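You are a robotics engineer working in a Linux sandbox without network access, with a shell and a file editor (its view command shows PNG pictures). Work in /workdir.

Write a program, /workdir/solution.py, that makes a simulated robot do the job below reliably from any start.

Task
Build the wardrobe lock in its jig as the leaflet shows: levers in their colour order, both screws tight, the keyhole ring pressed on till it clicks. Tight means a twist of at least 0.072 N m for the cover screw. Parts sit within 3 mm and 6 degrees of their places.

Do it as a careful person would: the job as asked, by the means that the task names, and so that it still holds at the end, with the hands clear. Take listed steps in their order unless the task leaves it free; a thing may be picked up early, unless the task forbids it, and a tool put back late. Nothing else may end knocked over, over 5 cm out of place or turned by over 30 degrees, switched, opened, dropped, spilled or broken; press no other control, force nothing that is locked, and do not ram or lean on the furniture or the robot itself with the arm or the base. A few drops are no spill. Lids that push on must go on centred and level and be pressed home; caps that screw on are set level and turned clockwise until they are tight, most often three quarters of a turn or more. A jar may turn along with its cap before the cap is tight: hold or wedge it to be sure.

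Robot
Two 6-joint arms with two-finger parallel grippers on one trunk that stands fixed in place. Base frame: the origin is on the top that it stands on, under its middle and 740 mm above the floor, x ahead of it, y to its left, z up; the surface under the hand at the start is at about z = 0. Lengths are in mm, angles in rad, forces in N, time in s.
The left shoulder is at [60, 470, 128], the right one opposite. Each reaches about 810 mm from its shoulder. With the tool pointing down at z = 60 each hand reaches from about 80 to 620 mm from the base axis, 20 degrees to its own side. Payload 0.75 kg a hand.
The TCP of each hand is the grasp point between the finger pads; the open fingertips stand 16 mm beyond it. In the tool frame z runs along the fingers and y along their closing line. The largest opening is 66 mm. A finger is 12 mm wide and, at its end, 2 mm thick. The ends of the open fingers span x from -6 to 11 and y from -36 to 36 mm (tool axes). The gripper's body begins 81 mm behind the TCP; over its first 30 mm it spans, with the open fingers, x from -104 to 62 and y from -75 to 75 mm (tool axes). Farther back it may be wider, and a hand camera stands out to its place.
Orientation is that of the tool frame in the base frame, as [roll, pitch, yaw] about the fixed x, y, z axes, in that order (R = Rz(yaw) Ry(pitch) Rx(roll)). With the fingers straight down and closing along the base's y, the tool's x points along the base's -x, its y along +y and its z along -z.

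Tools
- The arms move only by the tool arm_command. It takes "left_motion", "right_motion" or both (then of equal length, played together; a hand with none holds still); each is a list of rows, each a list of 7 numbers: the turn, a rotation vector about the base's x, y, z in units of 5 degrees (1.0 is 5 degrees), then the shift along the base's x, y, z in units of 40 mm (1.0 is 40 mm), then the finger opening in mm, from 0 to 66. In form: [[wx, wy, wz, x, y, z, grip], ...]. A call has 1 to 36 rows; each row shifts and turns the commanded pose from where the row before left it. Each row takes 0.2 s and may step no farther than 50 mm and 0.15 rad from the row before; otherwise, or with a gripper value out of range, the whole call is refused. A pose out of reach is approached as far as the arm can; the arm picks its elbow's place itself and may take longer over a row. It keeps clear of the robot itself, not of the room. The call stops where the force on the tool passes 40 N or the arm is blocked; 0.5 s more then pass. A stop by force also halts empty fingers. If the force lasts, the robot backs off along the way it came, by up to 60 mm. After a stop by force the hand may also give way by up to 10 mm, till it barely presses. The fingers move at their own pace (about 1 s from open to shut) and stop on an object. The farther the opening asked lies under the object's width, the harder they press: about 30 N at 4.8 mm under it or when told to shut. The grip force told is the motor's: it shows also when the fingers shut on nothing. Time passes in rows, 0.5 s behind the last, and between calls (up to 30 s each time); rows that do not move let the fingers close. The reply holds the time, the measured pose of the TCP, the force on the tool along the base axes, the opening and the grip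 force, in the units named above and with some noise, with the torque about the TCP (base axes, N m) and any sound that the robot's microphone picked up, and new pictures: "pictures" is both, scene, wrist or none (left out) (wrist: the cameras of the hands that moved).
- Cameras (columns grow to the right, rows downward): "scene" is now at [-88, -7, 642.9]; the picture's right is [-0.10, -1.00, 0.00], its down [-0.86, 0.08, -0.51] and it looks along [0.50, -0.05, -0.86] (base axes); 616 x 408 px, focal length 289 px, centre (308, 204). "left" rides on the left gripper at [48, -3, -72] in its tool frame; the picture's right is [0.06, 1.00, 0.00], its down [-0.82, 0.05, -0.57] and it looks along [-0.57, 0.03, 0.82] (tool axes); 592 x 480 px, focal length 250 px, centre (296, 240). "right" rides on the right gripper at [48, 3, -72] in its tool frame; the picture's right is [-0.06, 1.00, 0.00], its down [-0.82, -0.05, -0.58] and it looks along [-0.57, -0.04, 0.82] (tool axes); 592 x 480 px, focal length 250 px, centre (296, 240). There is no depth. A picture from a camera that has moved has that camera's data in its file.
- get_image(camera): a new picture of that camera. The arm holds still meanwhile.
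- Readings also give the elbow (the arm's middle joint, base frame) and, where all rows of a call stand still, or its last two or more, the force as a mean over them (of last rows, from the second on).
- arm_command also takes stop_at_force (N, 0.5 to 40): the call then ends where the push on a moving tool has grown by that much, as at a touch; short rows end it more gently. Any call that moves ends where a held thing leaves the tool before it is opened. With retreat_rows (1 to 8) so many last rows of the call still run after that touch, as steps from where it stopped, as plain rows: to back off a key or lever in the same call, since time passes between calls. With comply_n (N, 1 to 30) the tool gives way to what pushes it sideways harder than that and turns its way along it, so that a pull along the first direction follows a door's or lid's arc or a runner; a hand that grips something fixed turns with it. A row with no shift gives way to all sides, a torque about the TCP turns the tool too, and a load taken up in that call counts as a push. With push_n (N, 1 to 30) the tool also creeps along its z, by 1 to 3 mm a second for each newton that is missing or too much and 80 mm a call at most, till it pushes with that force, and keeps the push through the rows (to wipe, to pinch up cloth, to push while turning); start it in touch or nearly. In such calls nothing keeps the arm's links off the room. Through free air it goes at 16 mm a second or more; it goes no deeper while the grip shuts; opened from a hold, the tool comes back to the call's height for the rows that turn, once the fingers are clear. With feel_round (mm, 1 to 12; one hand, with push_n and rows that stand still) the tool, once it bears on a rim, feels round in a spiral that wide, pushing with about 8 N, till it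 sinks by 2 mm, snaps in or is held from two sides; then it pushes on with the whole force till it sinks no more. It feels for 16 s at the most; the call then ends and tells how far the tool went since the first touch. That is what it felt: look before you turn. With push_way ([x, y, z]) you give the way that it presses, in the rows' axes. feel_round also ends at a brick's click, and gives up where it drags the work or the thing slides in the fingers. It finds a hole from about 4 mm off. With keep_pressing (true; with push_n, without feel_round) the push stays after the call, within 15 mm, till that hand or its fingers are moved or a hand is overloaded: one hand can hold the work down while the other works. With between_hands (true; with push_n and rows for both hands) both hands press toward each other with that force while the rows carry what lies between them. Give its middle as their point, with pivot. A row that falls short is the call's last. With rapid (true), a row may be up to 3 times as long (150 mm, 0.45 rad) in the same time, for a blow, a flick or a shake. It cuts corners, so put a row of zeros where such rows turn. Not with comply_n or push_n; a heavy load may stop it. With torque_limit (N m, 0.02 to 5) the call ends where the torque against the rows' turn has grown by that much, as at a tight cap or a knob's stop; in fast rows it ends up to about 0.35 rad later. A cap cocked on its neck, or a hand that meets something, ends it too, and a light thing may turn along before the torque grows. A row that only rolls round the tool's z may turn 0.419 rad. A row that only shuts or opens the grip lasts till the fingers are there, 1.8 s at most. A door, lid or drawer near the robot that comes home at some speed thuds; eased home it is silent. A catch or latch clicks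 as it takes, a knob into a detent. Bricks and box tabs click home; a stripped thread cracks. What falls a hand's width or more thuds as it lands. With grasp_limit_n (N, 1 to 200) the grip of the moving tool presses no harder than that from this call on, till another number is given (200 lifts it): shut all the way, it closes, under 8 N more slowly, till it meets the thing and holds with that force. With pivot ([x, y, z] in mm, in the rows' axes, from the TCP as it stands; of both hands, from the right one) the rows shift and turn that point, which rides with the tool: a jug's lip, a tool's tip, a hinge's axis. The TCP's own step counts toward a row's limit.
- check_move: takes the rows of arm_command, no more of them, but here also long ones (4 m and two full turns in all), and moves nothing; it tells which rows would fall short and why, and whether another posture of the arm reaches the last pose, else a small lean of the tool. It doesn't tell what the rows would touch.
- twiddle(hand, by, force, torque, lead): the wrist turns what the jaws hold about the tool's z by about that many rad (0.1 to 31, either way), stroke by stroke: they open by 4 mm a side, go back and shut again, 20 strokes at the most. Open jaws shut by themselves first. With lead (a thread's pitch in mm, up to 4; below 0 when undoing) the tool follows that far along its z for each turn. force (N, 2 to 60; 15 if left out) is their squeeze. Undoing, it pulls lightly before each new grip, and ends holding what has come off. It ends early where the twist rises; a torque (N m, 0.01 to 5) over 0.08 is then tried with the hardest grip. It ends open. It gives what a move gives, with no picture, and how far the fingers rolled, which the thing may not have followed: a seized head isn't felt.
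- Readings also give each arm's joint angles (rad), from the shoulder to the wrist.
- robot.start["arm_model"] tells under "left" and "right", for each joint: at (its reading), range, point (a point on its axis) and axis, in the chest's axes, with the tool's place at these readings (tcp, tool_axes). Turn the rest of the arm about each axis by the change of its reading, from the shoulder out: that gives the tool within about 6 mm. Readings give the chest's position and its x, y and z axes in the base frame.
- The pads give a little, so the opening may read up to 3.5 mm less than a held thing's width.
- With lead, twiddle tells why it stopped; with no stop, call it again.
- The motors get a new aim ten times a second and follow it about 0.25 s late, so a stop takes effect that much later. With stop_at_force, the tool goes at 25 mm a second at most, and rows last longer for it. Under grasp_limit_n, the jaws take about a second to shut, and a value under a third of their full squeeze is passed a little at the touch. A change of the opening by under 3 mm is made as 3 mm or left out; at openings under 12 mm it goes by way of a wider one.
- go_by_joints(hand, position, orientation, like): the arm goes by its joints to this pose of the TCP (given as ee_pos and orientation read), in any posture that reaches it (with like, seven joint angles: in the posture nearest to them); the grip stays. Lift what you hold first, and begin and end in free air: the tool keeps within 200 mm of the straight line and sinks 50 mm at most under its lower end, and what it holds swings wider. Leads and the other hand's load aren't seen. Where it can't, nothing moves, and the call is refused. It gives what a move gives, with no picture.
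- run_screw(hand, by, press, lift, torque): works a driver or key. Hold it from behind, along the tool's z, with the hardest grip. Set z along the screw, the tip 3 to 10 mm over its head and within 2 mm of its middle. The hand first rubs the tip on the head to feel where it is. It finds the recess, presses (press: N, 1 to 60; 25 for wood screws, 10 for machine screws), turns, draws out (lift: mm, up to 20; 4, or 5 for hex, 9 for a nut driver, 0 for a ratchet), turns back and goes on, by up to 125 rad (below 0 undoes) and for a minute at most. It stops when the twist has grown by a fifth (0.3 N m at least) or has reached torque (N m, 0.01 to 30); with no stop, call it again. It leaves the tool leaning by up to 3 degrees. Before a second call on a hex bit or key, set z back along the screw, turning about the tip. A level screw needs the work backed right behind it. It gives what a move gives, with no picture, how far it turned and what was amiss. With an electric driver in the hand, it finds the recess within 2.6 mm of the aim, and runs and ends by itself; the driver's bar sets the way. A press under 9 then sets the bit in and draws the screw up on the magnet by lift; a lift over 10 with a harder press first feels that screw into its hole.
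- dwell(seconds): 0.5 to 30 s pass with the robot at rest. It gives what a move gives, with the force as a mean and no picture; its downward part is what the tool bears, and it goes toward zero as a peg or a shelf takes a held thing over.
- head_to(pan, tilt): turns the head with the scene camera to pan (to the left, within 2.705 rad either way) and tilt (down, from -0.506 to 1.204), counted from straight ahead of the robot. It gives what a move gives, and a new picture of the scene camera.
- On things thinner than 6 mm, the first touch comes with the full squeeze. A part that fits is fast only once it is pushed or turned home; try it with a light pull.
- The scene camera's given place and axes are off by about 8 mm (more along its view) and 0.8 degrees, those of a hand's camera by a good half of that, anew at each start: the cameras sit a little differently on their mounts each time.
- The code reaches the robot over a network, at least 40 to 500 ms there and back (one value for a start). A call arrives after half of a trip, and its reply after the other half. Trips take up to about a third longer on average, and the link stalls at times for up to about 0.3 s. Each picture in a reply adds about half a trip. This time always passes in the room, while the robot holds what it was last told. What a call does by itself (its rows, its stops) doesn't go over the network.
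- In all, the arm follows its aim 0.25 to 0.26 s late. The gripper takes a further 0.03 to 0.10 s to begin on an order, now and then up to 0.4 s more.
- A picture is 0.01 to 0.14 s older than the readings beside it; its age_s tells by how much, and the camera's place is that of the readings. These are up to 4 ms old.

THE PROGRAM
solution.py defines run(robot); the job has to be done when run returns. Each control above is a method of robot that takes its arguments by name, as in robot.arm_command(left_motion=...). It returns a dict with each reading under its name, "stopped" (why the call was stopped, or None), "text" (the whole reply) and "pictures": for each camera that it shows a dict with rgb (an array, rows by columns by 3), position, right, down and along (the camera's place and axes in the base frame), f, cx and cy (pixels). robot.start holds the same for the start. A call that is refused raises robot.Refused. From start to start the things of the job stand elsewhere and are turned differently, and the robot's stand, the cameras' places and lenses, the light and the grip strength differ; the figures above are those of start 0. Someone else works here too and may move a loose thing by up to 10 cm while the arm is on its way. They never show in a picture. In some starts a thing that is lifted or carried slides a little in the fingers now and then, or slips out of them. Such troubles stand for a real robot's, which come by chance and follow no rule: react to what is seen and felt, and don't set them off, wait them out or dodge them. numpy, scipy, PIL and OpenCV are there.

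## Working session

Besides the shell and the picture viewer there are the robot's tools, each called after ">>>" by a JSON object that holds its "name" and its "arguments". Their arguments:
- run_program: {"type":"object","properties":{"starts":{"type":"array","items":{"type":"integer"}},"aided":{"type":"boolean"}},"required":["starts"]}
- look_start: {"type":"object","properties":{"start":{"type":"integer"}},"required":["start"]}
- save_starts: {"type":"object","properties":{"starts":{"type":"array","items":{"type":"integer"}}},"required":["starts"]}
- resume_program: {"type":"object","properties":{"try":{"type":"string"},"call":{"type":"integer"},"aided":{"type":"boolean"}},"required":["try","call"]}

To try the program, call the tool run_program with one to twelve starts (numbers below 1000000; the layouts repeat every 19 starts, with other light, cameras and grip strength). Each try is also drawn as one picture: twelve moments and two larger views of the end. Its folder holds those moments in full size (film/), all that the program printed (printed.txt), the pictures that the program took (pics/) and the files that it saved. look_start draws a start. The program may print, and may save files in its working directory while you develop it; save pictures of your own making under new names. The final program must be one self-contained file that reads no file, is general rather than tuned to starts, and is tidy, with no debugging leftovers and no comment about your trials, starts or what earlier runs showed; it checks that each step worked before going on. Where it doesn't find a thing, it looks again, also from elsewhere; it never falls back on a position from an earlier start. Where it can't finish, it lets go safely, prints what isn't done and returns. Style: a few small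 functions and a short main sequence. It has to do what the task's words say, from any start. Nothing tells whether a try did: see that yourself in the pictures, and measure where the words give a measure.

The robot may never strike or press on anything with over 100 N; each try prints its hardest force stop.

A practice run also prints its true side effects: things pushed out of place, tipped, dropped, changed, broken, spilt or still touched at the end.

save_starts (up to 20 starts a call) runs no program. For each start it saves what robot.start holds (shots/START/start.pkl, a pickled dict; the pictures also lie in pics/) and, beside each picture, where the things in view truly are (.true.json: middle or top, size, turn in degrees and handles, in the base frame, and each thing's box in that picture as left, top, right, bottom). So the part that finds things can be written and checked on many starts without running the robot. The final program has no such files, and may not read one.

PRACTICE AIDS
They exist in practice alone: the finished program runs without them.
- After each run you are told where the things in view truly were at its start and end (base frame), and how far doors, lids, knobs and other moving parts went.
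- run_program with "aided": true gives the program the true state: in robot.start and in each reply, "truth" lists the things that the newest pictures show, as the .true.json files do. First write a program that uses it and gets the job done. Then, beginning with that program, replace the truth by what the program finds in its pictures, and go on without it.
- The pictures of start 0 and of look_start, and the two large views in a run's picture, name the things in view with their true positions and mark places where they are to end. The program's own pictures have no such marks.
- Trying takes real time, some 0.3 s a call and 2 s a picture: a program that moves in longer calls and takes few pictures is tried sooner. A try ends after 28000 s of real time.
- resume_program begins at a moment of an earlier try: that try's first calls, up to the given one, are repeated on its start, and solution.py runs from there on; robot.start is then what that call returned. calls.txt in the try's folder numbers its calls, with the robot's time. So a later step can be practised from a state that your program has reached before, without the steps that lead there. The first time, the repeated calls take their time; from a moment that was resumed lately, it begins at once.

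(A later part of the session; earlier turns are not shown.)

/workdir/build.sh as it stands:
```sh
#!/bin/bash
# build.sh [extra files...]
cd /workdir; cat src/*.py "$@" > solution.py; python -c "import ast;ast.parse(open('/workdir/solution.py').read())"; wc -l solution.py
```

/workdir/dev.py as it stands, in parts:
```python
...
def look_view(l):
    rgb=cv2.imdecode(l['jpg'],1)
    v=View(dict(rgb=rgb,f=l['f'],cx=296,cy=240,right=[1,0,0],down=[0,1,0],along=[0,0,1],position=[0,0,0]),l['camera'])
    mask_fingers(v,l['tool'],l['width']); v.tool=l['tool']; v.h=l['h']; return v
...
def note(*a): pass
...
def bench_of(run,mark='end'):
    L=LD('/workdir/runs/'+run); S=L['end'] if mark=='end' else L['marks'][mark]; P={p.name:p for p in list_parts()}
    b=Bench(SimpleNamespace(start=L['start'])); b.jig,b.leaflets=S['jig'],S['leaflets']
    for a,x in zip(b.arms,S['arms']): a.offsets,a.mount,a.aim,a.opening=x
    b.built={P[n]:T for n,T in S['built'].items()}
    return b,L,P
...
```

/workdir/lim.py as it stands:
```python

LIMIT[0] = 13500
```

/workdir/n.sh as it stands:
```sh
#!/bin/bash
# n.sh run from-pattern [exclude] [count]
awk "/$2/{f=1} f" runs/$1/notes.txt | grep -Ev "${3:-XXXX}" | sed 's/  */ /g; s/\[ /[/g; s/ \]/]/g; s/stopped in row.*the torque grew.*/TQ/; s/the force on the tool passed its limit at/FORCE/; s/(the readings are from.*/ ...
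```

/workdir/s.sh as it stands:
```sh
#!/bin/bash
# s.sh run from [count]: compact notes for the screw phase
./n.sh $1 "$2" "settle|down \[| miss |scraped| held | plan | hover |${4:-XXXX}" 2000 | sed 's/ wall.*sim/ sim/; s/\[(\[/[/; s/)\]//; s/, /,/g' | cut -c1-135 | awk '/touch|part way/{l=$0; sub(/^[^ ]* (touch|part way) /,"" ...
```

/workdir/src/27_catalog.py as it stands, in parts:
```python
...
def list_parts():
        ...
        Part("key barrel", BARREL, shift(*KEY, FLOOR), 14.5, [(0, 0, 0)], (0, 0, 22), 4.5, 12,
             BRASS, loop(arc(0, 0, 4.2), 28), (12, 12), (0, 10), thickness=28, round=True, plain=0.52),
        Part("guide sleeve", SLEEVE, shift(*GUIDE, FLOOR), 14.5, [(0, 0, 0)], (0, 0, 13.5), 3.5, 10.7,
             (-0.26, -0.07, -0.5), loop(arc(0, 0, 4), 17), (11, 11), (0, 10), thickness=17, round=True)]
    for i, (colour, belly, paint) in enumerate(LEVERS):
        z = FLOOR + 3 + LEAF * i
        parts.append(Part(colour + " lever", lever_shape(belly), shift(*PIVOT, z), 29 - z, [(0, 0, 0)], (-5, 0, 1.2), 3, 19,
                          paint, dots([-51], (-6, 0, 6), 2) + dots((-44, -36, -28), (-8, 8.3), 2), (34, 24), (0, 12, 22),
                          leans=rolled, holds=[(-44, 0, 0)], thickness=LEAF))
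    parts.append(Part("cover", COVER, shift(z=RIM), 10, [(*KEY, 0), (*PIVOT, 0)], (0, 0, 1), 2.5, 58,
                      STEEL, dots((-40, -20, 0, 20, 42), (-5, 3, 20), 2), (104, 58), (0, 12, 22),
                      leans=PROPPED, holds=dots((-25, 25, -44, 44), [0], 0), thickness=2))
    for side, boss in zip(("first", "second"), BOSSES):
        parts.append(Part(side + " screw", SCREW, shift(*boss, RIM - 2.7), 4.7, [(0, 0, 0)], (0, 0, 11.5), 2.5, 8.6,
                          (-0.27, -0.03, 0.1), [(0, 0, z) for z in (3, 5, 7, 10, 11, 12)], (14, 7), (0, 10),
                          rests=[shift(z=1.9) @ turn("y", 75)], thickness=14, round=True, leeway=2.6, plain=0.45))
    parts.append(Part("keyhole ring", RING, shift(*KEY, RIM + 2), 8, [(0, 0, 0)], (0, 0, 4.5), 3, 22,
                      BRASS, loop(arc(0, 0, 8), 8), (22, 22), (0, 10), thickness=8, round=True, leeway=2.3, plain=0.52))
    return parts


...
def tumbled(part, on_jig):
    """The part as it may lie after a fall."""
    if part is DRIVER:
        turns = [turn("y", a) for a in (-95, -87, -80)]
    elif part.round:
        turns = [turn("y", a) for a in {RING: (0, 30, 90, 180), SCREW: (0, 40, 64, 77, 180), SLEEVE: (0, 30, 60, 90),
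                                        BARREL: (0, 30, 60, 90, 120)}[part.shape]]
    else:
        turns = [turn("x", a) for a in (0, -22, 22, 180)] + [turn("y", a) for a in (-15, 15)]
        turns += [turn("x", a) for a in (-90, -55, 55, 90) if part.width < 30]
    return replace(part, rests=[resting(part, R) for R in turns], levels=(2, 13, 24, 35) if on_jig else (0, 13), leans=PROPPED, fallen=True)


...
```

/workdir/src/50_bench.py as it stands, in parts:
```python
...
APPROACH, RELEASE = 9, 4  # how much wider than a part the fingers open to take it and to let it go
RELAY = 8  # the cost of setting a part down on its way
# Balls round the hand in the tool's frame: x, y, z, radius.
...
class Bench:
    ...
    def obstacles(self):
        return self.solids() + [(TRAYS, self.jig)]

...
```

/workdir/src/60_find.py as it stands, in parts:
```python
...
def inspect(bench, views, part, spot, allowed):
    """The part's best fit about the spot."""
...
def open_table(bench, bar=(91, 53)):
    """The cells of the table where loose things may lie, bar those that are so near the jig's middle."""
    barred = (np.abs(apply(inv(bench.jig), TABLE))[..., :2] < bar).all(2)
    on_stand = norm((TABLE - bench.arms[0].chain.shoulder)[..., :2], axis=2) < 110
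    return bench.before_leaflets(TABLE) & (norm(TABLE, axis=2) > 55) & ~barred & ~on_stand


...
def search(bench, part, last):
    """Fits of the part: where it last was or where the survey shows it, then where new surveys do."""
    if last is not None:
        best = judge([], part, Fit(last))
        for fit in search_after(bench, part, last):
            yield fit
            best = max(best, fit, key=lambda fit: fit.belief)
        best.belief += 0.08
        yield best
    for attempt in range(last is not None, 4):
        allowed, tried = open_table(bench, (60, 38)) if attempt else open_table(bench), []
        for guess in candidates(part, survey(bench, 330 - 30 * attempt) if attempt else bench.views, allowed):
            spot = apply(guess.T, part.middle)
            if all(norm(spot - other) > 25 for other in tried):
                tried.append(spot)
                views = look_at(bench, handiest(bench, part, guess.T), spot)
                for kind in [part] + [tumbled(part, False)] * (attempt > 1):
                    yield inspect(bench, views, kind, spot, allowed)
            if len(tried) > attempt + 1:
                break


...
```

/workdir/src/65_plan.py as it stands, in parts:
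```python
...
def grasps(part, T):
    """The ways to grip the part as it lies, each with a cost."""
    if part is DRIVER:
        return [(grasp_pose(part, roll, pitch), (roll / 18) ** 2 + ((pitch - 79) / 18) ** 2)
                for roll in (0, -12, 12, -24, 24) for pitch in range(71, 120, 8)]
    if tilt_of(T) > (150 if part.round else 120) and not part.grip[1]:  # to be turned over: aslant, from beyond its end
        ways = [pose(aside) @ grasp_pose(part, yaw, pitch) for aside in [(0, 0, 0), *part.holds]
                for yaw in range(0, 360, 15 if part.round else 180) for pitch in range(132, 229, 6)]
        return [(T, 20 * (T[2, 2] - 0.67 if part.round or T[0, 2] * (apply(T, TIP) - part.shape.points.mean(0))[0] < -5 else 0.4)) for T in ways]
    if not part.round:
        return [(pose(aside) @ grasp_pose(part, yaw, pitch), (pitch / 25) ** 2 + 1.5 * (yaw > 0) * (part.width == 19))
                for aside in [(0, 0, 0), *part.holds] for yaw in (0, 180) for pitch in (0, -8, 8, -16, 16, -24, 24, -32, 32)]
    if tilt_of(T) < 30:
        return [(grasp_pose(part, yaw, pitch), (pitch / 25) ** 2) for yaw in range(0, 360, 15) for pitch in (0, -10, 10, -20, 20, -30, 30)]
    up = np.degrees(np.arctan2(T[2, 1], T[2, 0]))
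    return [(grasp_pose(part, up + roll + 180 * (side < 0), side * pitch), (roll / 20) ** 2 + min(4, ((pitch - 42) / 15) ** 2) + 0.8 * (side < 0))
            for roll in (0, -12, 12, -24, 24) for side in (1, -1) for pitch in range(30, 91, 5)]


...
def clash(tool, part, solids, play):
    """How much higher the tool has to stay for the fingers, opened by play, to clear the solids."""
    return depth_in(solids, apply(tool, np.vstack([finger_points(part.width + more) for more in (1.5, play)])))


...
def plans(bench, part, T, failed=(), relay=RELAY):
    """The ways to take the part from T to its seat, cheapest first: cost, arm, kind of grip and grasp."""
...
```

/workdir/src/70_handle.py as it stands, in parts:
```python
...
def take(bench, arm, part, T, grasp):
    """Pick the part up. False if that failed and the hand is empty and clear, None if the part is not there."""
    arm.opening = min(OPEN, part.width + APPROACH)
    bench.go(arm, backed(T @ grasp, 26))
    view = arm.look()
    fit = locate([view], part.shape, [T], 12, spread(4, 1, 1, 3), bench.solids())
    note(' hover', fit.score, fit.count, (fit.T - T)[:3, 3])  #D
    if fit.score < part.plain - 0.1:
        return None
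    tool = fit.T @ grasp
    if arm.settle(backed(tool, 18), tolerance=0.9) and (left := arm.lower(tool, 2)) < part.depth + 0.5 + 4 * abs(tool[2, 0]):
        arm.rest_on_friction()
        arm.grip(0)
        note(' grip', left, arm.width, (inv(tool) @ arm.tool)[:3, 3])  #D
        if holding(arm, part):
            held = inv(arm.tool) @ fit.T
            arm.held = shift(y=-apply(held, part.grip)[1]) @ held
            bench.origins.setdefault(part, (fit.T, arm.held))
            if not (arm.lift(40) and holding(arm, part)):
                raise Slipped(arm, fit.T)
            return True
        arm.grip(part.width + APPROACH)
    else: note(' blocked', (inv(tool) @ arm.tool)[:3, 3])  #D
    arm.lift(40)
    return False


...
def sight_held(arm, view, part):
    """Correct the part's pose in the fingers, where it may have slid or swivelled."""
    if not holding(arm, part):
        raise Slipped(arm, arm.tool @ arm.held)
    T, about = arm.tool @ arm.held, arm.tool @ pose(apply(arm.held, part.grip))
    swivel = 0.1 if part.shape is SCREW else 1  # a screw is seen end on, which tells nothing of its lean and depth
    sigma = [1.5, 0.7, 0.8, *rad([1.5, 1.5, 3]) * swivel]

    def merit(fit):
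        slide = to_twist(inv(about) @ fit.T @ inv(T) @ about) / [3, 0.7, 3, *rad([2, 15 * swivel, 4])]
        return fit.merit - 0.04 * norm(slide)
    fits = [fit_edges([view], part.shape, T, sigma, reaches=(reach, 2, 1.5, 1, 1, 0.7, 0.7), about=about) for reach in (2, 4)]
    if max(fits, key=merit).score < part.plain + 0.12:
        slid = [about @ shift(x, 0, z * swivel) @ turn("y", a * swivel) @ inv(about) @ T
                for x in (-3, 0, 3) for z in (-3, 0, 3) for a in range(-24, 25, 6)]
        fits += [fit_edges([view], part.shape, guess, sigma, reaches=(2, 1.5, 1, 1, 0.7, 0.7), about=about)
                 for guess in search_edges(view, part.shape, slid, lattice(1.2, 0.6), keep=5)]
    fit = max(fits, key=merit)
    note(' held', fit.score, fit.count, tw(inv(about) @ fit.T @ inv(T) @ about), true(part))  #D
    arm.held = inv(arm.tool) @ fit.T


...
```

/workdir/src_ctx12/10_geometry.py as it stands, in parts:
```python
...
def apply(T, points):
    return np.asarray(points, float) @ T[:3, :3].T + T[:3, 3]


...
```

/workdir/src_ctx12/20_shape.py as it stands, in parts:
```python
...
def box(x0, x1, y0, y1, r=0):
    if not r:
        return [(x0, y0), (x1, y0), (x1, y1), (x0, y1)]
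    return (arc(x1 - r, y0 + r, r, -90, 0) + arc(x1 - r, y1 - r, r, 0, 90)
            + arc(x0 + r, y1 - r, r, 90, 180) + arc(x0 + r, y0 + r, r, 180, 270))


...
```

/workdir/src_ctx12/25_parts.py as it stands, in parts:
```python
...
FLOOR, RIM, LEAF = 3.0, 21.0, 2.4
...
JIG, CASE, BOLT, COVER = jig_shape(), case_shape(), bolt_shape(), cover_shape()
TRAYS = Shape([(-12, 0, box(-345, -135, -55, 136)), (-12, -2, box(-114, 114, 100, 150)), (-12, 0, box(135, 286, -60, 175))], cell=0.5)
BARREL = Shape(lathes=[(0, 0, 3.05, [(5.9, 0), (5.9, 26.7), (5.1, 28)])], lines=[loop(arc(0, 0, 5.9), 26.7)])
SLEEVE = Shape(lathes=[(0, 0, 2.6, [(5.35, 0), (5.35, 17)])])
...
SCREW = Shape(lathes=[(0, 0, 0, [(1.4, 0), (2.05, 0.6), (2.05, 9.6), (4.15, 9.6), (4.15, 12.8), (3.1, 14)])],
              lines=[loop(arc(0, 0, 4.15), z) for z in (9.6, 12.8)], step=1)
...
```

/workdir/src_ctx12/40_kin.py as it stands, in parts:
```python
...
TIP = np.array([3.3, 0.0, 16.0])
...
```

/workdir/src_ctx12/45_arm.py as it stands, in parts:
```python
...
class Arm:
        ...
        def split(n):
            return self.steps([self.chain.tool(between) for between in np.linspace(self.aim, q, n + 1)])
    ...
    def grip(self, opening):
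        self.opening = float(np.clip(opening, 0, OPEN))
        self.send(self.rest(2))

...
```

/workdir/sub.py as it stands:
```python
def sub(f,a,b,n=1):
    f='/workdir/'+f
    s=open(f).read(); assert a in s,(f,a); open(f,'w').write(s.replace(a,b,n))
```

View /workdir/v/a.png

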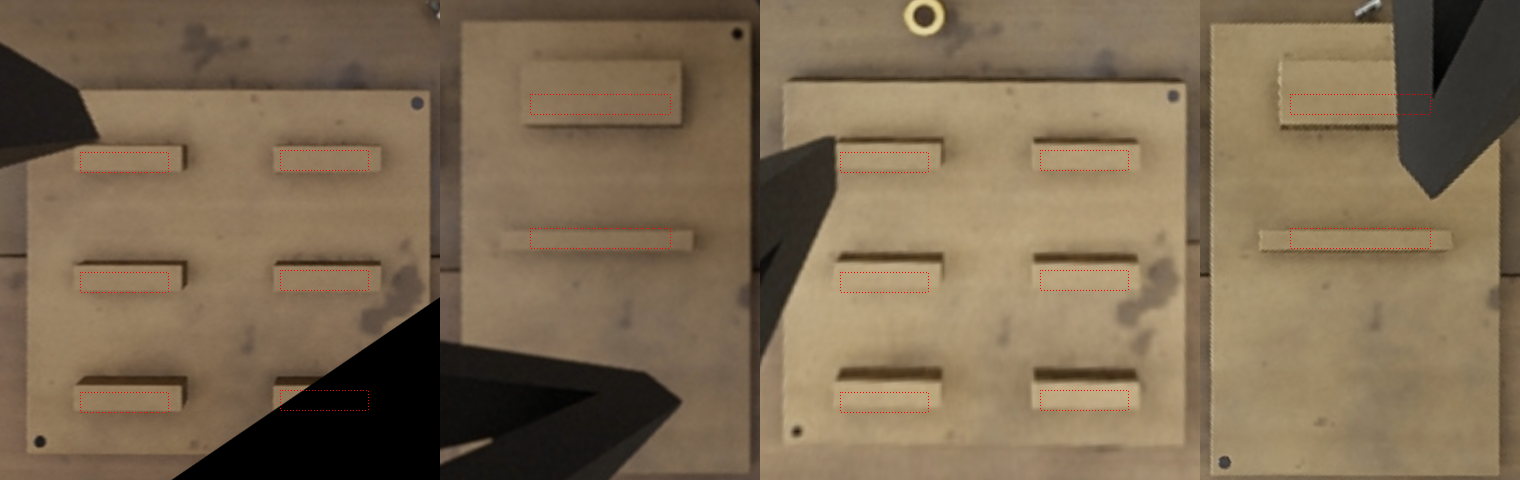

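```bash
cd /workdir && python - <<'E'
from sub import sub
sub('src/25_parts.py','''(-12, 0, box(135, 286, -60, 175))], cell=0.5)''','''(-12, 0, box(135, 286, -60, 175)),
               (0, 10, box(162, 255, 56, 64)), (0, 10, box(172, 249, 119, 149))]
              + [(0, 10, box(x - 25, x + 25, y - 5.5, y + 5.5)) for x in (-286, -186) for y in (-20, 40, 100)], cell=0.5)''')
f='src/27_catalog.py'
sub(f,'holds=[(-44, 0, 0)], thickness=LEAF','holds=[(-44, 0, 0), (6, 0, 0)], thickness=LEAF')
sub(f,'(0, 0, 1), 2.5, 58,','(0, 0, 1), 4, 58,')
sub(f,'leeway=2.6, plain=0.45','leeway=2.6, plain=0.51')
sub(f,'for a in (0, -22, 22, 180)]','for a in (0, -22, 22, 180, 160, 200)]')
f='src/65_plan.py'
sub(f,'for more in (1.5, play)','for more in (0.5, play)')
sub(f,'(pitch / 25) ** 2 + 1.5 * (yaw > 0) * (part.width == 19))','(pitch / 25) ** 2 + any(aside) + 1.5 * (yaw > 0) * ("lever" in part.name))')
f='src/70_handle.py'
sub(f,'''        arm.grip(0)
        note(' grip\'''','''        arm.grip(part.width - SQUEEZE)
        note(' grip\'''')
sub(f,'swivel = 0.1 if part.shape is SCREW else 1  # a screw is seen end on, which tells nothing of its lean and depth','swivel = 0.1 if part.shape in (SCREW, SLEEVE) else 1  # these are seen end on, which tells nothing of their lean and depth')
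sub('src/50_bench.py','RELAY = 8 ','SQUEEZE = 8  # how much narrower they are told to close: the full force, but no crushing of a part that tips\nRELAY = 8 ')
f='src/60_find.py'
sub(f,'''    """Fits of the part: where it last was or where the survey shows it, then where new surveys do."""''','''    """Fits of the part: where it last was or where the survey shows it, then, ever less demanding, where new surveys do."""''')
sub(f,'''                    yield inspect(bench, views, kind, spot, allowed)
''','''                    fit = inspect(bench, views, kind, spot, allowed)
                    fit.belief += 0.03 * attempt * (kind is part)
                    yield fit
''')
E
cat > t.py <<'E'
from dev import *
for run,name,looks in (('069_start21','green lever',(72,81)),('069_start34','purple lever',(69,)),('069_start34','cover',(97,)),('069_start36','purple lever',(84,)),('069_start36','red lever',(47,))):
  b,L,P=bench_of(run); part=P[name]; b.built={p:T for p,T in list(b.built.items())[:4]}
  for i in looks:
    views=[look_view(L['looks'][k]) for k in (i-1,i)]
    t=[t for t in L['looks'][i]['truth'] if name.split()[0] in t['name'] and 'lock' in t['name']][0]
    f=inspect(b,views,part,np.array(t['centre']),open_table(b)); failed=[]
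    print(run,name,t['centre'],t['yaw'],t['tilt'])
    for k in range(3):
        c,a,kind,g=plans(b,part,f.T,failed)[0]; failed.append(f.T@g)
        print('  %.2f'%c,a.hand,kind.width,apply(g,TIP),g[:3,2],'clash %.1f'%clash(f.T@g,kind,b.obstacles(),APPROACH))
E
python t.py; ./n.sh 069_start36 "done guide" "settle|held|miss|hover" 20
```

```text
069_start21 green lever [243.0, 214.0, 21.0] -90.0 36
  4.73 left 19 [-4.17 -2.7  -1.68] [ 0.28  0.   -0.96] clash 2.9
  6.51 left 19 [-4.17 -2.7  -1.68] [ 0.28 -0.   -0.96] clash 2.9
  6.72 left 19 [-4.17 -2.7  -1.68] [ 0.28  0.   -0.96] clash 2.9
069_start21 green lever [261.0, 202.0, 13.0] -98.0 0
  4.46 left 19 [-4.17  0.   -1.68] [ 0.28  0.   -0.96] clash 4.1
  6.21 left 19 [-4.17 -0.   -1.68] [ 0.28 -0.   -0.96] clash 4.1
  6.46 left 19 [-4.17  0.   -1.68] [ 0.28  0.   -0.96] clash 4.1
069_start34 purple lever [334.0, 209.0, 13.0] -88.0 0
  17.51 left 19 [-5.   0.  -1.8] [ 0.  0. -1.] clash 11.5
  19.37 left 19 [-5.   0.  -1.8] [-0.  0. -1.] clash 11.5
  19.51 left 19 [-5.   0.  -1.8] [ 0.  0. -1.] clash 11.5
069_start34 cover [388.0, -192.0, 23.0] -96.0 0
  0.87 right 58 [-0.  0. -3.] [-0.  0. -1.] clash 0.0
  1.25 right 58 [ 0.  0. -3.] [ 0.  0. -1.] clash 0.0
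  2.32 right 58 [-1.1   0.   -2.85] [-0.28  0.   -0.96] clash 0.0
069_start36 purple lever [334.0, 74.0, 18.0] -97.0 24
  6.73 right 19 [-5.   0.  -1.8] [-0.  0. -1.] clash 4.3
  8.73 right 19 [-5.   0.  -1.8] [-0.  0. -1.] clash 4.3
  9.92 left 19 [-49.    0.   -1.8] [ 0.  0. -1.] clash 1.6
069_start36 red lever [351.0, 158.0, 23.0] -90.0 0
  8.88 left 19 [-3.78 -2.7  -1.54] [ 0.41  0.   -0.91] clash 0.0
  9.45 left 19 [-5.   0.  -1.8] [ 0.  0. -1.] clash 2.1
  9.86 left 19 [-3.78 -2.7  -1.54] [ 0.41 -0.   -0.91] clash 0.0
174/45 ==== done guide sleeve wall 272 cpu 33 sim 394
179/47 inspect red lever False 0.80 tilt 0.87 [0.4 -2.9 0.2] 
179/47 plan left 7.53 -24.00 [-3.8 0. -1.5] 19
185/48 down [18.5 1.5 0.]
187/48 grip 0.03 18.70 [1. -0.4 -0.7]
190/49 relay 7.53 [181. -0.1 -2.4] 0.00
194/49 down [42.5 7.2 7.2 7.3]
203/51 refit red lever 0.87 tilt 1.09 [-2.8 -1.7 1.3] [([162, -3, 1], 0, 0)]
203/51 plan right 4.85 -0.00 [-5. 0. -1.8] 19
211/52 down [18.4 2.4 2.4 2.3 2.5]
213/52 grip 2.48 0.00 [-2.3 4. -7.5]
219/54 refit red lever 0.88 tilt 0.57 [-2. -1.7 1.] [([161, -1, 1], 3, 0)]
219/54 plan right 6.39 -0.00 [-5. 0. -1.8] 19
227/55 down [18.4 1.5 1.3 1.3 1.3 1.3]
229/55 grip 1.35 18.40 [0.1 -0.3 -1.5]
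242/58 down [21. 12.1 9.7 7.1 4.9 1.4 -0.7]
242/58 lower 11.14 -0.66 [0.4 -0.2]
247/59 seated 0.82 off 0.28 askew 1.02 False [([261, -139, 19], -90, 0)]
247/59 ==== done red lever wall 389 cpu 43 sim 540
251/61 inspect white lever False 0.86 tilt 0.27 [-1.9 -1.3 0.9] 
```

```bash
cd /workdir && sed -i 's/holds=\[(-44, 0, 0), (6, 0, 0)\]/holds=[(-44, 0, 0)]/' src/27_catalog.py && printf '\nLIMIT[0] = 10000\n' > lim.py && ./build.sh hooks.py lim.py && python names.py
```

```text
2100 solution.py
unused globals ['extra', 'os', 'restore']
unused in survey {'cost'}
unused in note {'s'}
```

>>> {"name": "run_program", "arguments": {"starts": [19,20,22,23,24,27,32,33], "aided": true}}

```text
start 19: the program ran to its end; ended at 2550 s after 1212 calls; force stops 0; side effects: none; picture: runs/072_start19/film.png
truly, at the start (base frame, mm): lock case middle [212.0, -105.0, 21.0], turned 3.0 degrees; lock bolt middle [363.0, -289.0, 31.0], turned -90.0 degrees; key barrel middle [120.0, -156.0, 14.0], turned 167.0 degrees; red lock lever middle [401.0, 208.0, 23.0], turned -90.0 degrees; white lock lever middle [282.0, 108.0, 23.0], turned -90.0 degrees; blue lock lever middle [344.0, 191.0, 23.0], turned -81.0 degrees; purple lock lever middle [402.0, 108.0, 23.0], turned -90.0 degrees; green lock lever middle [283.0, 208.0, 23.0], turned -88.0 degrees; black lock lever middle [341.0, 108.0, 23.0], turned -90.0 degrees; lock cover middle [438.0, -290.0, 23.0], turned -90.0 degrees; cover screw middle [509.0, -290.0, 4.0], turned -59.0 degrees; cover screw middle [488.0, -180.0, 4.0], turned 63.0 degrees; keyhole ring middle [478.0, -73.0, 4.0], turned -143.0 degrees; cross screwdriver middle [287.0, -436.0, 15.0], turned -20.0 degrees; lock leaflet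 middle [629.0, -46.0, 133.0], turned -90.0 degrees; new spring middle [293.0, 460.0, 20.0], turned -90.0 degrees
truly, at the end (base frame, mm): lock case middle [304.0, -80.0, 26.0], turned -90.0 degrees; lock bolt middle [294.0, -71.0, 30.0], turned -89.0 degrees; key barrel middle [189.0, -88.0, 14.0], turned 143.0 degrees; keyhole ring middle [478.0, -73.0, 4.0], turned -143.0 degrees; new spring middle [293.0, 460.0, 20.0], turned -90.0 degrees; cross screwdriver middle [287.0, -436.0, 15.0], turned -20.0 degrees; bridge plate middle [333.0, 640.0, 92.0], turned -90.0 degrees; latch tongue middle [343.0, 640.0, 87.0], turned -90.0 degrees; handle leaflet middle [631.0, 640.0, 133.0], turned -90.0 degrees
Not done: the cover could not be seated. Parts that are not in the lock: cover, first screw, keyhole ring.
cpu 174 looks 224 calls 1212

start 20: the program ran to its end; ended at 2153 s after 838 calls; force stops 0; side effects: none; picture: runs/072_start20/film.png
truly, at the start (base frame, mm): lock case middle [137.0, -235.0, 26.0], turned -4.0 degrees; lock bolt middle [263.0, -189.0, 31.0], turned -90.0 degrees; key barrel middle [327.0, -77.0, 23.0], turned -110.0 degrees; red lock lever middle [301.0, 308.0, 23.0], turned -90.0 degrees; white lock lever middle [182.0, 208.0, 23.0], turned -90.0 degrees; blue lock lever middle [244.0, 303.0, 23.0], turned -89.0 degrees; purple lock lever middle [302.0, 208.0, 23.0], turned -90.0 degrees; green lock lever middle [183.0, 303.0, 23.0], turned -88.0 degrees; black lock lever middle [241.0, 208.0, 23.0], turned -90.0 degrees; lock cover middle [339.0, -196.0, 23.0], turned -88.0 degrees; keyhole ring middle [93.0, 29.0, 4.0], turned 165.0 degrees; lock leaflet middle [512.0, 2.0, 133.0], turned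 -84.0 degrees; cross screwdriver middle [195.0, -336.0, 15.0], turned 6.0 degrees
truly, at the end (base frame, mm): lock case middle [19.0, 151.0, 15.0], turned 90.0 degrees; lock bolt middle [9.0, 140.0, 12.0], turned 90.0 degrees; guide sleeve middle [25.0, 120.0, 12.0], turned -89.0 degrees; key barrel middle [36.0, 151.0, 17.0], turned 101.0 degrees; red lock lever middle [10.0, 160.0, 7.0], turned 87.0 degrees; white lock lever middle [8.0, 160.0, 10.0], turned 87.0 degrees; blue lock lever middle [11.0, 160.0, 12.0], turned 87.0 degrees; purple lock lever middle [9.0, 160.0, 14.0], turned 88.0 degrees; green lock lever middle [11.0, 160.0, 17.0], turned 87.0 degrees; black lock lever middle [241.0, 208.0, 23.0], turned -89.0 degrees; lock cover middle [339.0, -196.0, 23.0], turned -88.0 degrees; cover screw middle [166.0, -89.0, 4.0], turned -128.0 degrees; keyhole ring middle [93.0, 29.0, 4.0], turned 165.0 degrees; cross screwdriver middle [195.0, -336.0, 15.0], turned 6.0 degrees; new spring middle [193.0, 560.0, 20.0], turned -90.0 degrees; latch tongue middle [243.0, 740.0, 87.0], turned -90.0 degrees
Not done: the black lever could not be picked up. Parts that are not in the lock: black lever, cover, first screw, second screw, keyhole ring.
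cpu 288 looks 216 calls 838

start 22: the program ran to its end; ended at 1841 s after 853 calls; force stops 0; side effects: none; picture: runs/072_start22/film.png
truly, at the start (base frame, mm): lock case middle [214.0, -266.0, 27.0], turned 90.0 degrees; lock bolt middle [313.0, -239.0, 31.0], turned -90.0 degrees; key barrel middle [328.0, 73.0, 14.0], turned 80.0 degrees; red lock lever middle [352.0, 250.0, 23.0], turned -90.0 degrees; white lock lever middle [233.0, 178.0, 23.0], turned -93.0 degrees; blue lock lever middle [293.0, 250.0, 23.0], turned -89.0 degrees; purple lock lever middle [352.0, 158.0, 23.0], turned -90.0 degrees; green lock lever middle [230.0, 258.0, 23.0], turned -90.0 degrees; black lock lever middle [295.0, 169.0, 23.0], turned -89.0 degrees; lock cover middle [388.0, -247.0, 23.0], turned -90.0 degrees; keyhole ring middle [442.0, -14.0, 4.0], turned 49.0 degrees; lock leaflet middle [582.0, -30.0, 133.0], turned -90.0 degrees; cross screwdriver middle [378.0, -397.0, 15.0], turned 26.0 degrees; new spring middle [243.0, 510.0, 20.0], turned -90.0 degrees
truly, at the end (base frame, mm): lock case middle [253.0, -29.0, 27.0], turned -90.0 degrees; lock bolt middle [263.0, -20.0, 24.0], turned -90.0 degrees; key barrel middle [236.0, -29.0, 29.0], turned 146.0 degrees; lock cover middle [253.0, -29.0, 34.0], turned -91.0 degrees; cover screw middle [235.0, -70.0, 32.0], turned 62.0 degrees; cover screw middle [235.0, 12.0, 32.0], turned 54.0 degrees; keyhole ring middle [236.0, -29.0, 39.0], turned -86.0 degrees; cross screwdriver middle [376.0, -398.0, 15.0], turned 24.0 degrees; new spring middle [243.0, 510.0, 20.0], turned -90.0 degrees; latch tongue middle [293.0, 690.0, 87.0], turned -90.0 degrees; bridge plate middle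 [283.0, 690.0, 92.0], turned -90.0 degrees; handle leaflet middle [581.0, 690.0, 133.0], turned -90.0 degrees
Done: the lock is built, both screws are tight and the keyhole ring has clicked.
cpu 108 looks 171 calls 853

start 23: the program ran to its end; ended at 2244 s after 1029 calls; force stops 0; side effects: none; picture: runs/072_start23/film.png
truly, at the start (base frame, mm): lock case middle [90.0, -142.0, 21.0], turned 14.0 degrees; lock bolt middle [227.0, -188.0, 21.0], turned -83.0 degrees; key barrel middle [276.0, -42.0, 14.0], turned 150.0 degrees; red lock lever middle [301.0, 308.0, 23.0], turned -90.0 degrees; white lock lever middle [182.0, 208.0, 23.0], turned -90.0 degrees; blue lock lever middle [240.0, 308.0, 23.0], turned -90.0 degrees; purple lock lever middle [301.0, 223.0, 23.0], turned -92.0 degrees; green lock lever middle [182.0, 302.0, 23.0], turned -86.0 degrees; black lock lever middle [241.0, 208.0, 23.0], turned -90.0 degrees; lock cover middle [338.0, -190.0, 23.0], turned -90.0 degrees; cover screw middle [360.0, 75.0, 4.0], turned -166.0 degrees; cover screw middle [282.0, 120.0, 4.0], turned -22.0 degrees; keyhole ring middle [280.0, 11.0, 4.0], turned -79.0 degrees; lock leaflet middle [503.0, 43.0, 133.0], turned -86.0 degrees; cross screwdriver middle [336.0, -294.0, 15.0], turned 3.0 degrees; new spring middle [193.0, 560.0, 20.0], turned -90.0 degrees
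truly, at the end (base frame, mm): lock case middle [203.0, 20.0, 27.0], turned -90.0 degrees; lock bolt middle [213.0, 29.0, 24.0], turned -90.0 degrees; key barrel middle [187.0, 20.0, 29.0], turned 96.0 degrees; lock cover middle [203.0, 20.0, 34.0], turned -90.0 degrees; cover screw middle [185.0, 61.0, 32.0], turned -123.0 degrees; cover screw middle [185.0, -21.0, 32.0], turned 78.0 degrees; keyhole ring middle [187.0, 20.0, 39.0], turned -82.0 degrees; cross screwdriver middle [334.0, -292.0, 15.0], turned 1.0 degrees; new spring middle [193.0, 560.0, 20.0], turned -90.0 degrees; latch tongue middle [243.0, 740.0, 87.0], turned -90.0 degrees; handle leaflet middle [531.0, 740.0, 133.0], turned -90.0 degrees; bridge plate middle [233.0, 740.0, 92.0], turned -90.0 degrees; lock leaflet middle [503.0, 43.0, 133.0], turned -86.0 degrees
Done: the lock is built, both screws are tight and the keyhole ring has clicked.
cpu 162 looks 212 calls 1029

start 24: the program ran to its end; ended at 2836 s after 1457 calls; force stops 3, the hardest at 40 N; side effects: none; picture: runs/072_start24/film.png
truly, at the start (base frame, mm): lock case middle [167.0, -17.0, 21.0], turned 75.0 degrees; lock bolt middle [313.0, -239.0, 31.0], turned -90.0 degrees; guide sleeve middle [454.0, 249.0, 9.0], turned -162.0 degrees; key barrel middle [416.0, 149.0, 14.0], turned 177.0 degrees; red lock lever middle [350.0, 252.0, 23.0], turned -98.0 degrees; white lock lever middle [234.0, 171.0, 23.0], turned -93.0 degrees; blue lock lever middle [293.0, 265.0, 23.0], turned -92.0 degrees; purple lock lever middle [353.0, 164.0, 23.0], turned -94.0 degrees; green lock lever middle [230.0, 258.0, 23.0], turned -90.0 degrees; black lock lever middle [291.0, 158.0, 23.0], turned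 -90.0 degrees; lock cover middle [388.0, -240.0, 23.0], turned -90.0 degrees; cover screw middle [419.0, -110.0, 4.0], turned -61.0 degrees; keyhole ring middle [79.0, -230.0, 4.0], turned -109.0 degrees; cross screwdriver middle [226.0, -372.0, 15.0], turned 6.0 degrees; new spring middle [243.0, 510.0, 20.0], turned -90.0 degrees; lock leaflet middle [556.0, -23.0, 133.0], turned -85.0 degrees
truly, at the end (base frame, mm): lock case middle [253.0, -31.0, 27.0], turned -91.0 degrees; lock bolt middle [263.0, -19.0, 24.0], turned -91.0 degrees; key barrel middle [237.0, -30.0, 29.0], turned -4.0 degrees; lock cover middle [253.0, -31.0, 34.0], turned -90.0 degrees; cover screw middle [235.0, 11.0, 32.0], turned -117.0 degrees; cover screw middle [235.0, -71.0, 32.0], turned 114.0 degrees; keyhole ring middle [79.0, -230.0, 4.0], turned -109.0 degrees; new spring middle [243.0, 510.0, 20.0], turned -90.0 degrees; cross screwdriver middle [233.0, -368.0, 15.0], turned 3.0 degrees; handle leaflet middle [582.0, 690.0, 133.0], turned -90.0 degrees
Not done: the first screw is not tight. Parts that are not in the lock: keyhole ring.
cpu 180 looks 261 calls 1457

start 27: the program ran to its end; ended at 2682 s after 1356 calls; force stops 0; side effects: none; picture: runs/072_start27/film.png
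truly, at the start (base frame, mm): lock case middle [231.0, -304.0, 27.0], turned 132.0 degrees; lock bolt middle [313.0, -339.0, 31.0], turned -90.0 degrees; guide sleeve middle [451.0, 3.0, 9.0], turned 73.0 degrees; key barrel middle [445.0, -145.0, 14.0], turned 151.0 degrees; red lock lever middle [351.0, 158.0, 23.0], turned -90.0 degrees; white lock lever middle [231.0, 62.0, 23.0], turned -97.0 degrees; blue lock lever middle [294.0, 149.0, 23.0], turned -87.0 degrees; purple lock lever middle [324.0, 53.0, 13.0], turned -82.0 degrees; green lock lever middle [230.0, 158.0, 23.0], turned -90.0 degrees; black lock lever middle [291.0, 58.0, 23.0], turned -90.0 degrees; lock cover middle [390.0, -346.0, 23.0], turned -90.0 degrees; keyhole ring middle [445.0, 61.0, 4.0], turned 109.0 degrees; lock leaflet middle [582.0, -130.0, 133.0], turned -90.0 degrees; cross screwdriver middle [312.0, -512.0, 15.0], turned 32.0 degrees; new spring middle [243.0, 410.0, 20.0], turned -90.0 degrees
truly, at the end (base frame, mm): lock case middle [253.0, -130.0, 27.0], turned -91.0 degrees; lock bolt middle [263.0, -117.0, 24.0], turned -91.0 degrees; key barrel middle [237.0, -130.0, 29.0], turned -11.0 degrees; lock cover middle [253.0, -130.0, 34.0], turned -90.0 degrees; cover screw middle [235.0, -171.0, 32.0], turned 86.0 degrees; cover screw middle [236.0, -89.0, 32.0], turned 69.0 degrees; keyhole ring middle [237.0, -130.0, 39.0], turned 53.0 degrees; latch tongue middle [293.0, 590.0, 87.0], turned -90.0 degrees; bridge plate middle [283.0, 590.0, 92.0], turned -90.0 degrees; cross screwdriver middle [312.0, -518.0, 15.0], turned 32.0 degrees; new spring middle [243.0, 410.0, 20.0], turned -90.0 degrees; handle leaflet middle [582.0, 590.0, 133.0], turned -90.0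 degrees; lock leaflet middle [582.0, -130.0, 133.0], turned -90.0 degrees
Done: the lock is built, both screws are tight and the keyhole ring has clicked.
cpu 182 looks 226 calls 1356

start 32: the program ran to its end; ended at 2319 s after 950 calls; force stops 0; side effects: none; picture: runs/072_start32/film.png
truly, at the start (base frame, mm): lock case middle [163.0, -192.0, 27.0], turned -123.0 degrees; lock bolt middle [263.0, -189.0, 31.0], turned -90.0 degrees; key barrel middle [10.0, 212.0, 14.0], turned -55.0 degrees; red lock lever middle [302.0, 295.0, 23.0], turned -95.0 degrees; white lock lever middle [181.0, 208.0, 23.0], turned -86.0 degrees; blue lock lever middle [244.0, 311.0, 23.0], turned -98.0 degrees; purple lock lever middle [302.0, 208.0, 23.0], turned -90.0 degrees; green lock lever middle [180.0, 308.0, 23.0], turned -90.0 degrees; black lock lever middle [241.0, 208.0, 23.0], turned -90.0 degrees; lock cover middle [342.0, -187.0, 23.0], turned -87.0 degrees; cover screw middle [267.0, 72.0, 4.0], turned 6.0 degrees; keyhole ring middle [286.0, 38.0, 4.0], turned 91.0 degrees; cross screwdriver middle [177.0, -329.0, 15.0], turned -14.0 degrees; new spring middle [193.0, 560.0, 20.0], turned -90.0 degrees; bridge plate middle [233.0, 740.0, 92.0], turned -90.0 degrees; latch tongue middle [243.0, 740.0, 87.0], turned -90.0 degrees
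truly, at the end (base frame, mm): lock case middle [203.0, 20.0, 27.0], turned -90.0 degrees; lock bolt middle [213.0, 30.0, 24.0], turned -90.0 degrees; key barrel middle [186.0, 20.0, 29.0], turned 55.0 degrees; lock cover middle [203.0, 20.0, 34.0], turned -90.0 degrees; cover screw middle [185.0, 61.0, 32.0], turned -170.0 degrees; cover screw middle [185.0, -21.0, 32.0], turned 165.0 degrees; keyhole ring middle [186.0, 20.0, 39.0], turned 172.0 degrees; new spring middle [193.0, 560.0, 20.0], turned -90.0 degrees; cross screwdriver middle [177.0, -329.0, 15.0], turned -16.0 degrees; handle leaflet middle [532.0, 740.0, 133.0], turned -90.0 degrees; latch tongue middle [243.0, 740.0, 87.0], turned -90.0 degrees; bridge plate middle [233.0, 740.0, 92.0], turned -90.0 degrees; lock leaflet middle [522.0, -37.0, 133.0], turned -93.0 degrees
Done: the lock is built, both screws are tight and the keyhole ring has clicked.
cpu 147 looks 185 calls 950

start 33: the program ran to its end; ended at 2507 s after 1295 calls; force stops 1, the hardest at 40 N; side effects: none; picture: runs/072_start33/film.png
truly, at the start (base frame, mm): lock case middle [173.0, -138.0, 27.0], turned 109.0 degrees; lock bolt middle [263.0, -189.0, 31.0], turned -90.0 degrees; guide sleeve middle [396.0, 240.0, 9.0], turned 67.0 degrees; key barrel middle [295.0, 143.0, 14.0], turned -6.0 degrees; red lock lever middle [301.0, 308.0, 23.0], turned -90.0 degrees; white lock lever middle [182.0, 208.0, 23.0], turned -90.0 degrees; blue lock lever middle [238.0, 302.0, 23.0], turned -91.0 degrees; purple lock lever middle [302.0, 226.0, 23.0], turned -94.0 degrees; green lock lever middle [182.0, 315.0, 23.0], turned -95.0 degrees; black lock lever middle [241.0, 208.0, 23.0], turned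 -90.0 degrees; lock cover middle [329.0, -195.0, 23.0], turned -95.0 degrees; cover screw middle [263.0, -32.0, 4.0], turned 69.0 degrees; keyhole ring middle [78.0, -15.0, 4.0], turned 39.0 degrees; lock leaflet middle [530.0, -16.0, 133.0], turned -88.0 degrees; cross screwdriver middle [157.0, -326.0, 15.0], turned -9.0 degrees; new spring middle [193.0, 560.0, 20.0], turned -90.0 degrees
truly, at the end (base frame, mm): lock case middle [203.0, 20.0, 27.0], turned -90.0 degrees; lock bolt middle [213.0, 29.0, 24.0], turned -90.0 degrees; key barrel middle [187.0, 20.0, 29.0], turned 37.0 degrees; lock cover middle [203.0, 20.0, 34.0], turned -90.0 degrees; cover screw middle [185.0, 61.0, 32.0], turned -141.0 degrees; cover screw middle [185.0, -21.0, 32.0], turned 138.0 degrees; keyhole ring middle [187.0, 20.0, 39.0], turned 126.0 degrees; new spring middle [193.0, 560.0, 20.0], turned -90.0 degrees; cross screwdriver middle [153.0, -327.0, 15.0], turned -12.0 degrees; handle leaflet middle [531.0, 740.0, 133.0], turned -90.0 degrees; bridge plate middle [233.0, 740.0, 92.0], turned -90.0 degrees; lock leaflet middle [530.0, -16.0, 133.0], turned -88.0 degrees
Done: the lock is built, both screws are tight and the keyhole ring has clicked.
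cpu 158 looks 202 calls 1295
```

```bash
cd /workdir; python odd.py 072
```

```text
## 072_start19
  88/28 bolt 92s lower×2
  474/106 first screw 246s inspect×2 refit×1 plan×2 touch×3 miss×5 seated×5
  640/126 second screw 234s inspect×5 touch×1
  737/152 END -1574s inspect×5 refit×9 plan×9 relay×2 lower×6 again×4 touch×2 miss×15 seated×20 801:SLIP seat(0.30 6.23 0.82) seat(0.18 4.84 0.95) seat(0.73 3.14 3.67) seat(0.73 3.25 3.21) seat(0.73 3.11 3.70) seat(0.73 3.06 3.20) seat(0.73 3.19 3.91) seat(0.73 3.58 3.19) seat(0.70 3.04 3.67) seat(0.73 3.36 3.26) seat(0.71 2.99 3.89) seat(0.72 3.24 3.22) seat(0.72 3.09 3.73) seat(0.73 3.12 3.14)
## 072_start20
  322/78 END -737s inspect×33 refit×20 plan×21 blocked×6 relay×2 dragged×6 again×24 330:SLIP
## 072_start22
  91/29 bolt 136s refit×1 plan×2 lower×2 seated×3 seat(0.83 2.04 1.33) seat(0.59 2.08 0.98)
  251/60 white lever 95s inspect×2 refit×1 plan×2 again×1 259:SLIP
  410/94 cover 69s inspect×2
  475/114 first screw 87s touch×1
  534/123 second screw 178s inspect×3 touch×1
  616/142 first screw secured 123s 658:SLIP
  728/149 cover secured 181s stroke×2 seated×2 seat(0.91 1.75 1.20) 0.22/0.29 0.22/0.31
## 072_start23
  349/84 cover 145s inspect×4 refit×1 plan×2 again×2 361:SLIP
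  447/114 first screw 79s touch×1
  501/123 second screw 369s inspect×4 refit×2 plan×3 relay×1 touch×3 seated×5
  701/155 first screw secured 128s 743:SLIP
  808/162 cover secured 437s inspect×7 refit×3 plan×3 again×3 stroke×2 swung×4 847:SLIP 0.23/0.29 0.13/0.29
## 072_start24
  295/71 green lever 115s refit×1 plan×2 relay×1
  440/104 first screw 85s touch×1
  503/113 second screw 188s inspect×3 touch×1
  582/133 first screw secured 123s 623:SLIP
  634/136 second screw secured 125s 676:SLIP
  688/140 END -1472s inspect×5 refit×11 plan×11 blocked×10 dragged×3 again×3 stroke×16 swung×15 689:reach 692:reach 698:reach 700:reach 706:reach 708:reach 717:FORCE 726:reach 728:reach 734:reach 736:reach 743:reach 745:reach 755:FORCE 768:reach 770:reach 776:reach 778:reach 784:reach 786:reach 795:FORCE 812:reach 814:reach 820:reach 0.00/0.07 -0.01/0.01 0.04/0.02 0.03/0.06 0.04/0.03 0.01/-0.03 0.03/0.05 0.02/0.02 0.05/0.02 0.04/0.05 0.05/0.01 0.03/0.02 0.01/0.04 0.04/0.05 0.00/0.03 0.05/0.01
## 072_start27
  97/32 bolt 73s seat(0.76 1.48 1.71)
  190/50 red lever 121s refit×1 plan×2 relay×1
  273/66 blue lever 176s inspect×2 refit×2 plan×3 relay×1 again×1
  391/89 green lever 167s inspect×2 refit×2 plan×3 relay×1 again×1
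  560/127 first screw 74s touch×1
  614/136 cover secured 189s inspect×2 relay×1 touch×2
  756/145 cover secured 340s refit×2 plan×2 relay×1 touch×5 miss×5 seated×4
  1012/161 second screw 87s refit×1 touch×1
  1169/174 cover secured 358s inspect×6 stroke×2 0.19/0.27 0.17/0.23
## 072_start32
  129/36 key barrel 73s seat(0.59 0.65 0.39)
  441/104 first screw 521s inspect×7 refit×4 plan×5 blocked×2 relay×1 again×3 touch×2 500:SLIP 513:reach
  670/147 second screw 127s inspect×2 touch×1 seated×3
  827/163 cover secured 169s stroke×2 892:nd stopped in row 32 (right hand): the arm was blo 893:nd stopped in row 3 (right hand): the arm was bloc 0.15/0.29 0.19/0.27
## 072_start33
  89/28 bolt 112s seated×2 seat(0.68 1.71 2.50) seat(0.72 1.60 1.21)
  366/85 cover 65s inspect×2
  432/104 cover secured 534s inspect×2 refit×4 plan×6 blocked×2 relay×2 again×1 touch×5 miss×7 seated×7
  755/136 first screw 261s refit×2 plan×2 touch×5 seated×5 902:FORCE
  968/153 second screw 119s inspect×2 touch×1
  1033/161 first screw secured 132s seated×3
  1139/169 cover secured 201s inspect×2 again×1 stroke×2 0.19/0.28 0.22/0.30
  1236/184 keyhole ring 141s inspect×3
```

```bash
cd /workdir && ./n.sh 072_start20 "^322" "settle|miss" 34; echo; ./s.sh 072_start19 "^474" 42
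```

```text
322/78 inspect black lever False 0.81 tilt 1.05 [-2.6 -1.1 -0.6] 
322/78 plan left 2.02 -0.00 [-5. 0. -1.8] 19
324/79 hover 0.81 231 [0.6 -0.6 -0.5]
327/79 down [19.3 1.1 -0.6]
329/79 grip -0.63 18.70 [0.7 0.6 0.7]
330/79 !! arm_command stopped in row 5 (left hand): the held thing left the tool; the commanded pose is now the measured one []
337/81 refit black lever 0.23 tilt 5.44 [0.5 4.1 34.3] [([241, 208, 23], -89, 0)]
340/82 again 18 19129
340/82 change 0.17 [224. 86. 6.1]
344/84 inspect black lever True 0.67 tilt 89.63 [-20. -155. -3.] [([241, 208, 23], -89, 0)]
344/84 plan left 15.49 -0.00 [-5. 2.5 1.2] 2.40
346/85 hover 0.63 111 [2.2 -2.5 0.]
349/85 down [18.5 7.4 7.4]
349/85 blocked [-0.6 0.1 -7.4]
354/87 refit black lever 0.00 tilt 89.22 [-19.6 -152.1 -7.9] [([241, 208, 23], -89, 0)]
357/88 again 76 8751
357/88 change 0.09 [222. -28. 18.1]
357/88 change 0.08 [190. 0. 18.1]
360/89 again 19 39112
360/89 change 0.37 [222. 78. 18.1]
360/89 inspect black lever True 0.62 tilt 85.11 [-11.7 -175.2 8.9] [([241, 208, 23], -89, 0)]
360/89 plan left 9.41 8.00 [-49.4 -2.5 1.2] 2.40
362/90 hover 0.97 84 [-0.1 -4.1 -0.1]
365/90 down [17.9 1.6 -0.4]
367/90 grip -0.44 0.00 [-0.4 -0.7 -0.2]
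373/92 refit black lever 0.89 tilt 89.34 [-11.2 -180.9 0.4] [([241, 208, 23], -89, 0)]
373/92 plan left 18.65 -0.00 [-5. -2.5 1.2] 2.40
375/93 hover 0.94 61 [0.6 0.8 -0.]
379/93 down [17.8 5.8 5.8 5.8]
379/93 blocked [-0.7 1. -5.8]
386/93 down [23.2 15.2 15.2 15.2]
387/93 dragged 15.22 [45. 0. 0.] [42.5 3. -0.1]
392/95 refit black lever 0.12 tilt 90.17 [44.1 -180.8 1.2] [([241, 208, 23], -89, 0)]
395/96 again 76 11709

474/106 inspect first screw False 0.42 tilt 75.07 [-1.4 2.6 0.5] 
478/108 inspect first screw False 0.54 tilt 74.86 [-1.6 2.1 0.5] 
488/109 grip 2.31 7.80 [0.9 0.1 -2.6]
T498: -2.40 4.85; [-1. -2.3] 0.30; [0. 2.] 0.03; [0.5 -2.2] 0.20; [1.5 0.4] 2.09; [2.1 -1.1] 2.28; [2.7 1.1] 5.25; 
535/112 seated 1 0.44 [0.2 1.4 -3.2] [285,-121,37],170,0),([488,-180,4],63,75
537/113 seated 2 0.46 [-0.3 1.1 -2.6] [285,-121,37],170,0),([488,-180,4],63,75
539/114 seated 3 0.44 [-0.4 1. -2.6] [285,-121,37],170,0),([488,-180,4],63,75
543/116 refit first screw 0.63 tilt 0.77 [-0.5 1.4 -1.2] [285,-121,37],170,0),([488,-180,4],63,75
550/117 grip -1.17 7.70 [0.5 -0.7 1.3]
T566: -2.40 2.92; [0.2 -2.9] 0.59; [-1.4 0.3] 0.60; [-2.8 -1.3] 0.35; [1.5 2.4] 0.53; T599: -1 3.01; [1.1 -2.7] 0.49; [0.8 0.9] 2.54; [-0.4 -0.] 5.65; 
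622/121 seated 1 0.62 [-0.2 0.1 -1.8] [285,-121,37],171,0),([488,-180,4],63,75
624/122 seated 2 0.48 [-0.2 0. -2.3] [285,-121,37],171,0),([488,-180,4],63,75
624/122 ==== done first screw sim 1317
631/123 square -0.12 57.30 [0.7 0.5 0.8 -0.1 -0. 0.1]
636/124 seated 0.89 off 0.75 askew 0.13 False [303,-81,34],-90,0
636/124 ==== done cover secured sim 1340
640/126 inspect second screw False 0.50 tilt 74.98 [-0.9 2. 0.3] 
644/128 inspect second screw False 0.31 tilt 75.10 [46.2 -79.3 9.1] 
677/142 inspect second screw False 0.29 tilt 74.99 [56.1 -35.3 -24.2] 
681/144 inspect second screw False 0.34 tilt 75.01 [65.8 -31. -22.8] 
685/146 inspect second screw False 0.52 tilt 75.01 [-0.9 2. 0.5] 
696/147 grip 1.81 7.80 [-3.3 -1.6 -1.2]
T709: -2.40 3.47; [-1.6 -2.5] 0.04; [0.1 4.5] 0.40; [0.4 -0.7] 3.38; 
731/150 seated 1 0.60 [-1.4 -2.9 -7.] [285,-121,37],170,0),([284,-39,37],155,0
733/151 seated 2 0.53 [0.3 0.5 -1.3] [285,-121,37],170,0),([284,-39,37],155,0
733/151 ==== done second screw sim 1574
737/152 restated [-0.7 2.1 0.7 1.2 -0.2 -2.2]
w7.80 w7.80 w7.80 w7.80 
759/152 restated [-0.5 2. -1.2 0.8 1.1 -0.9]
w7.80 w7.80 w7.80 w7.50 
782/153 seated 1 0.51 [-2.1 2.9 5.8] [285,-121,32],160,0),([286,-39,37],154,0
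784/154 seated 2 0.47 [-0.6 -0.3 -0.8] [285,-121,32],160,0),([286,-39,37],154,0
786/155 seated 3 0.37 [-1.3 1.6 1.4] [285,-121,32],160,0),([286,-39,37],154,0
790/157 refit first screw 0.61 tilt 0.38 [-1.6 0.7 -0.7] [285,-121,32],160,0),([286,-39,37],154,0
799/158 grip 2.33 7.70 [-0.3 -0.2 -3.]
806/159 seated 1 0.14 [3.4 1.7 4.4] [286,-132,44],167,12),([278,-51,46],160,12
808/160 seated 2 0.12 [3. 2.2 1.2] [286,-132,44],167,12),([278,-51,46],160,12
810/161 seated 3 0.10 [3.2 -1.5 -1.9] [286,-132,44],167,12),([278,-51,46],160,12
814/163 refit first screw 0.49 tilt 0.29 [-0.2 0.9 -1.1] [286,-132,44],167,12),([278,-51,46],160,12
817/164 again 151 44065
817/164 change 1.05 [300. -128. 26.5]
817/164 inspect first screw True 0.47 tilt 39.09 [2. -0.4 1.6] [286,-132,44],167,12),([278,-51,46],160,12
```

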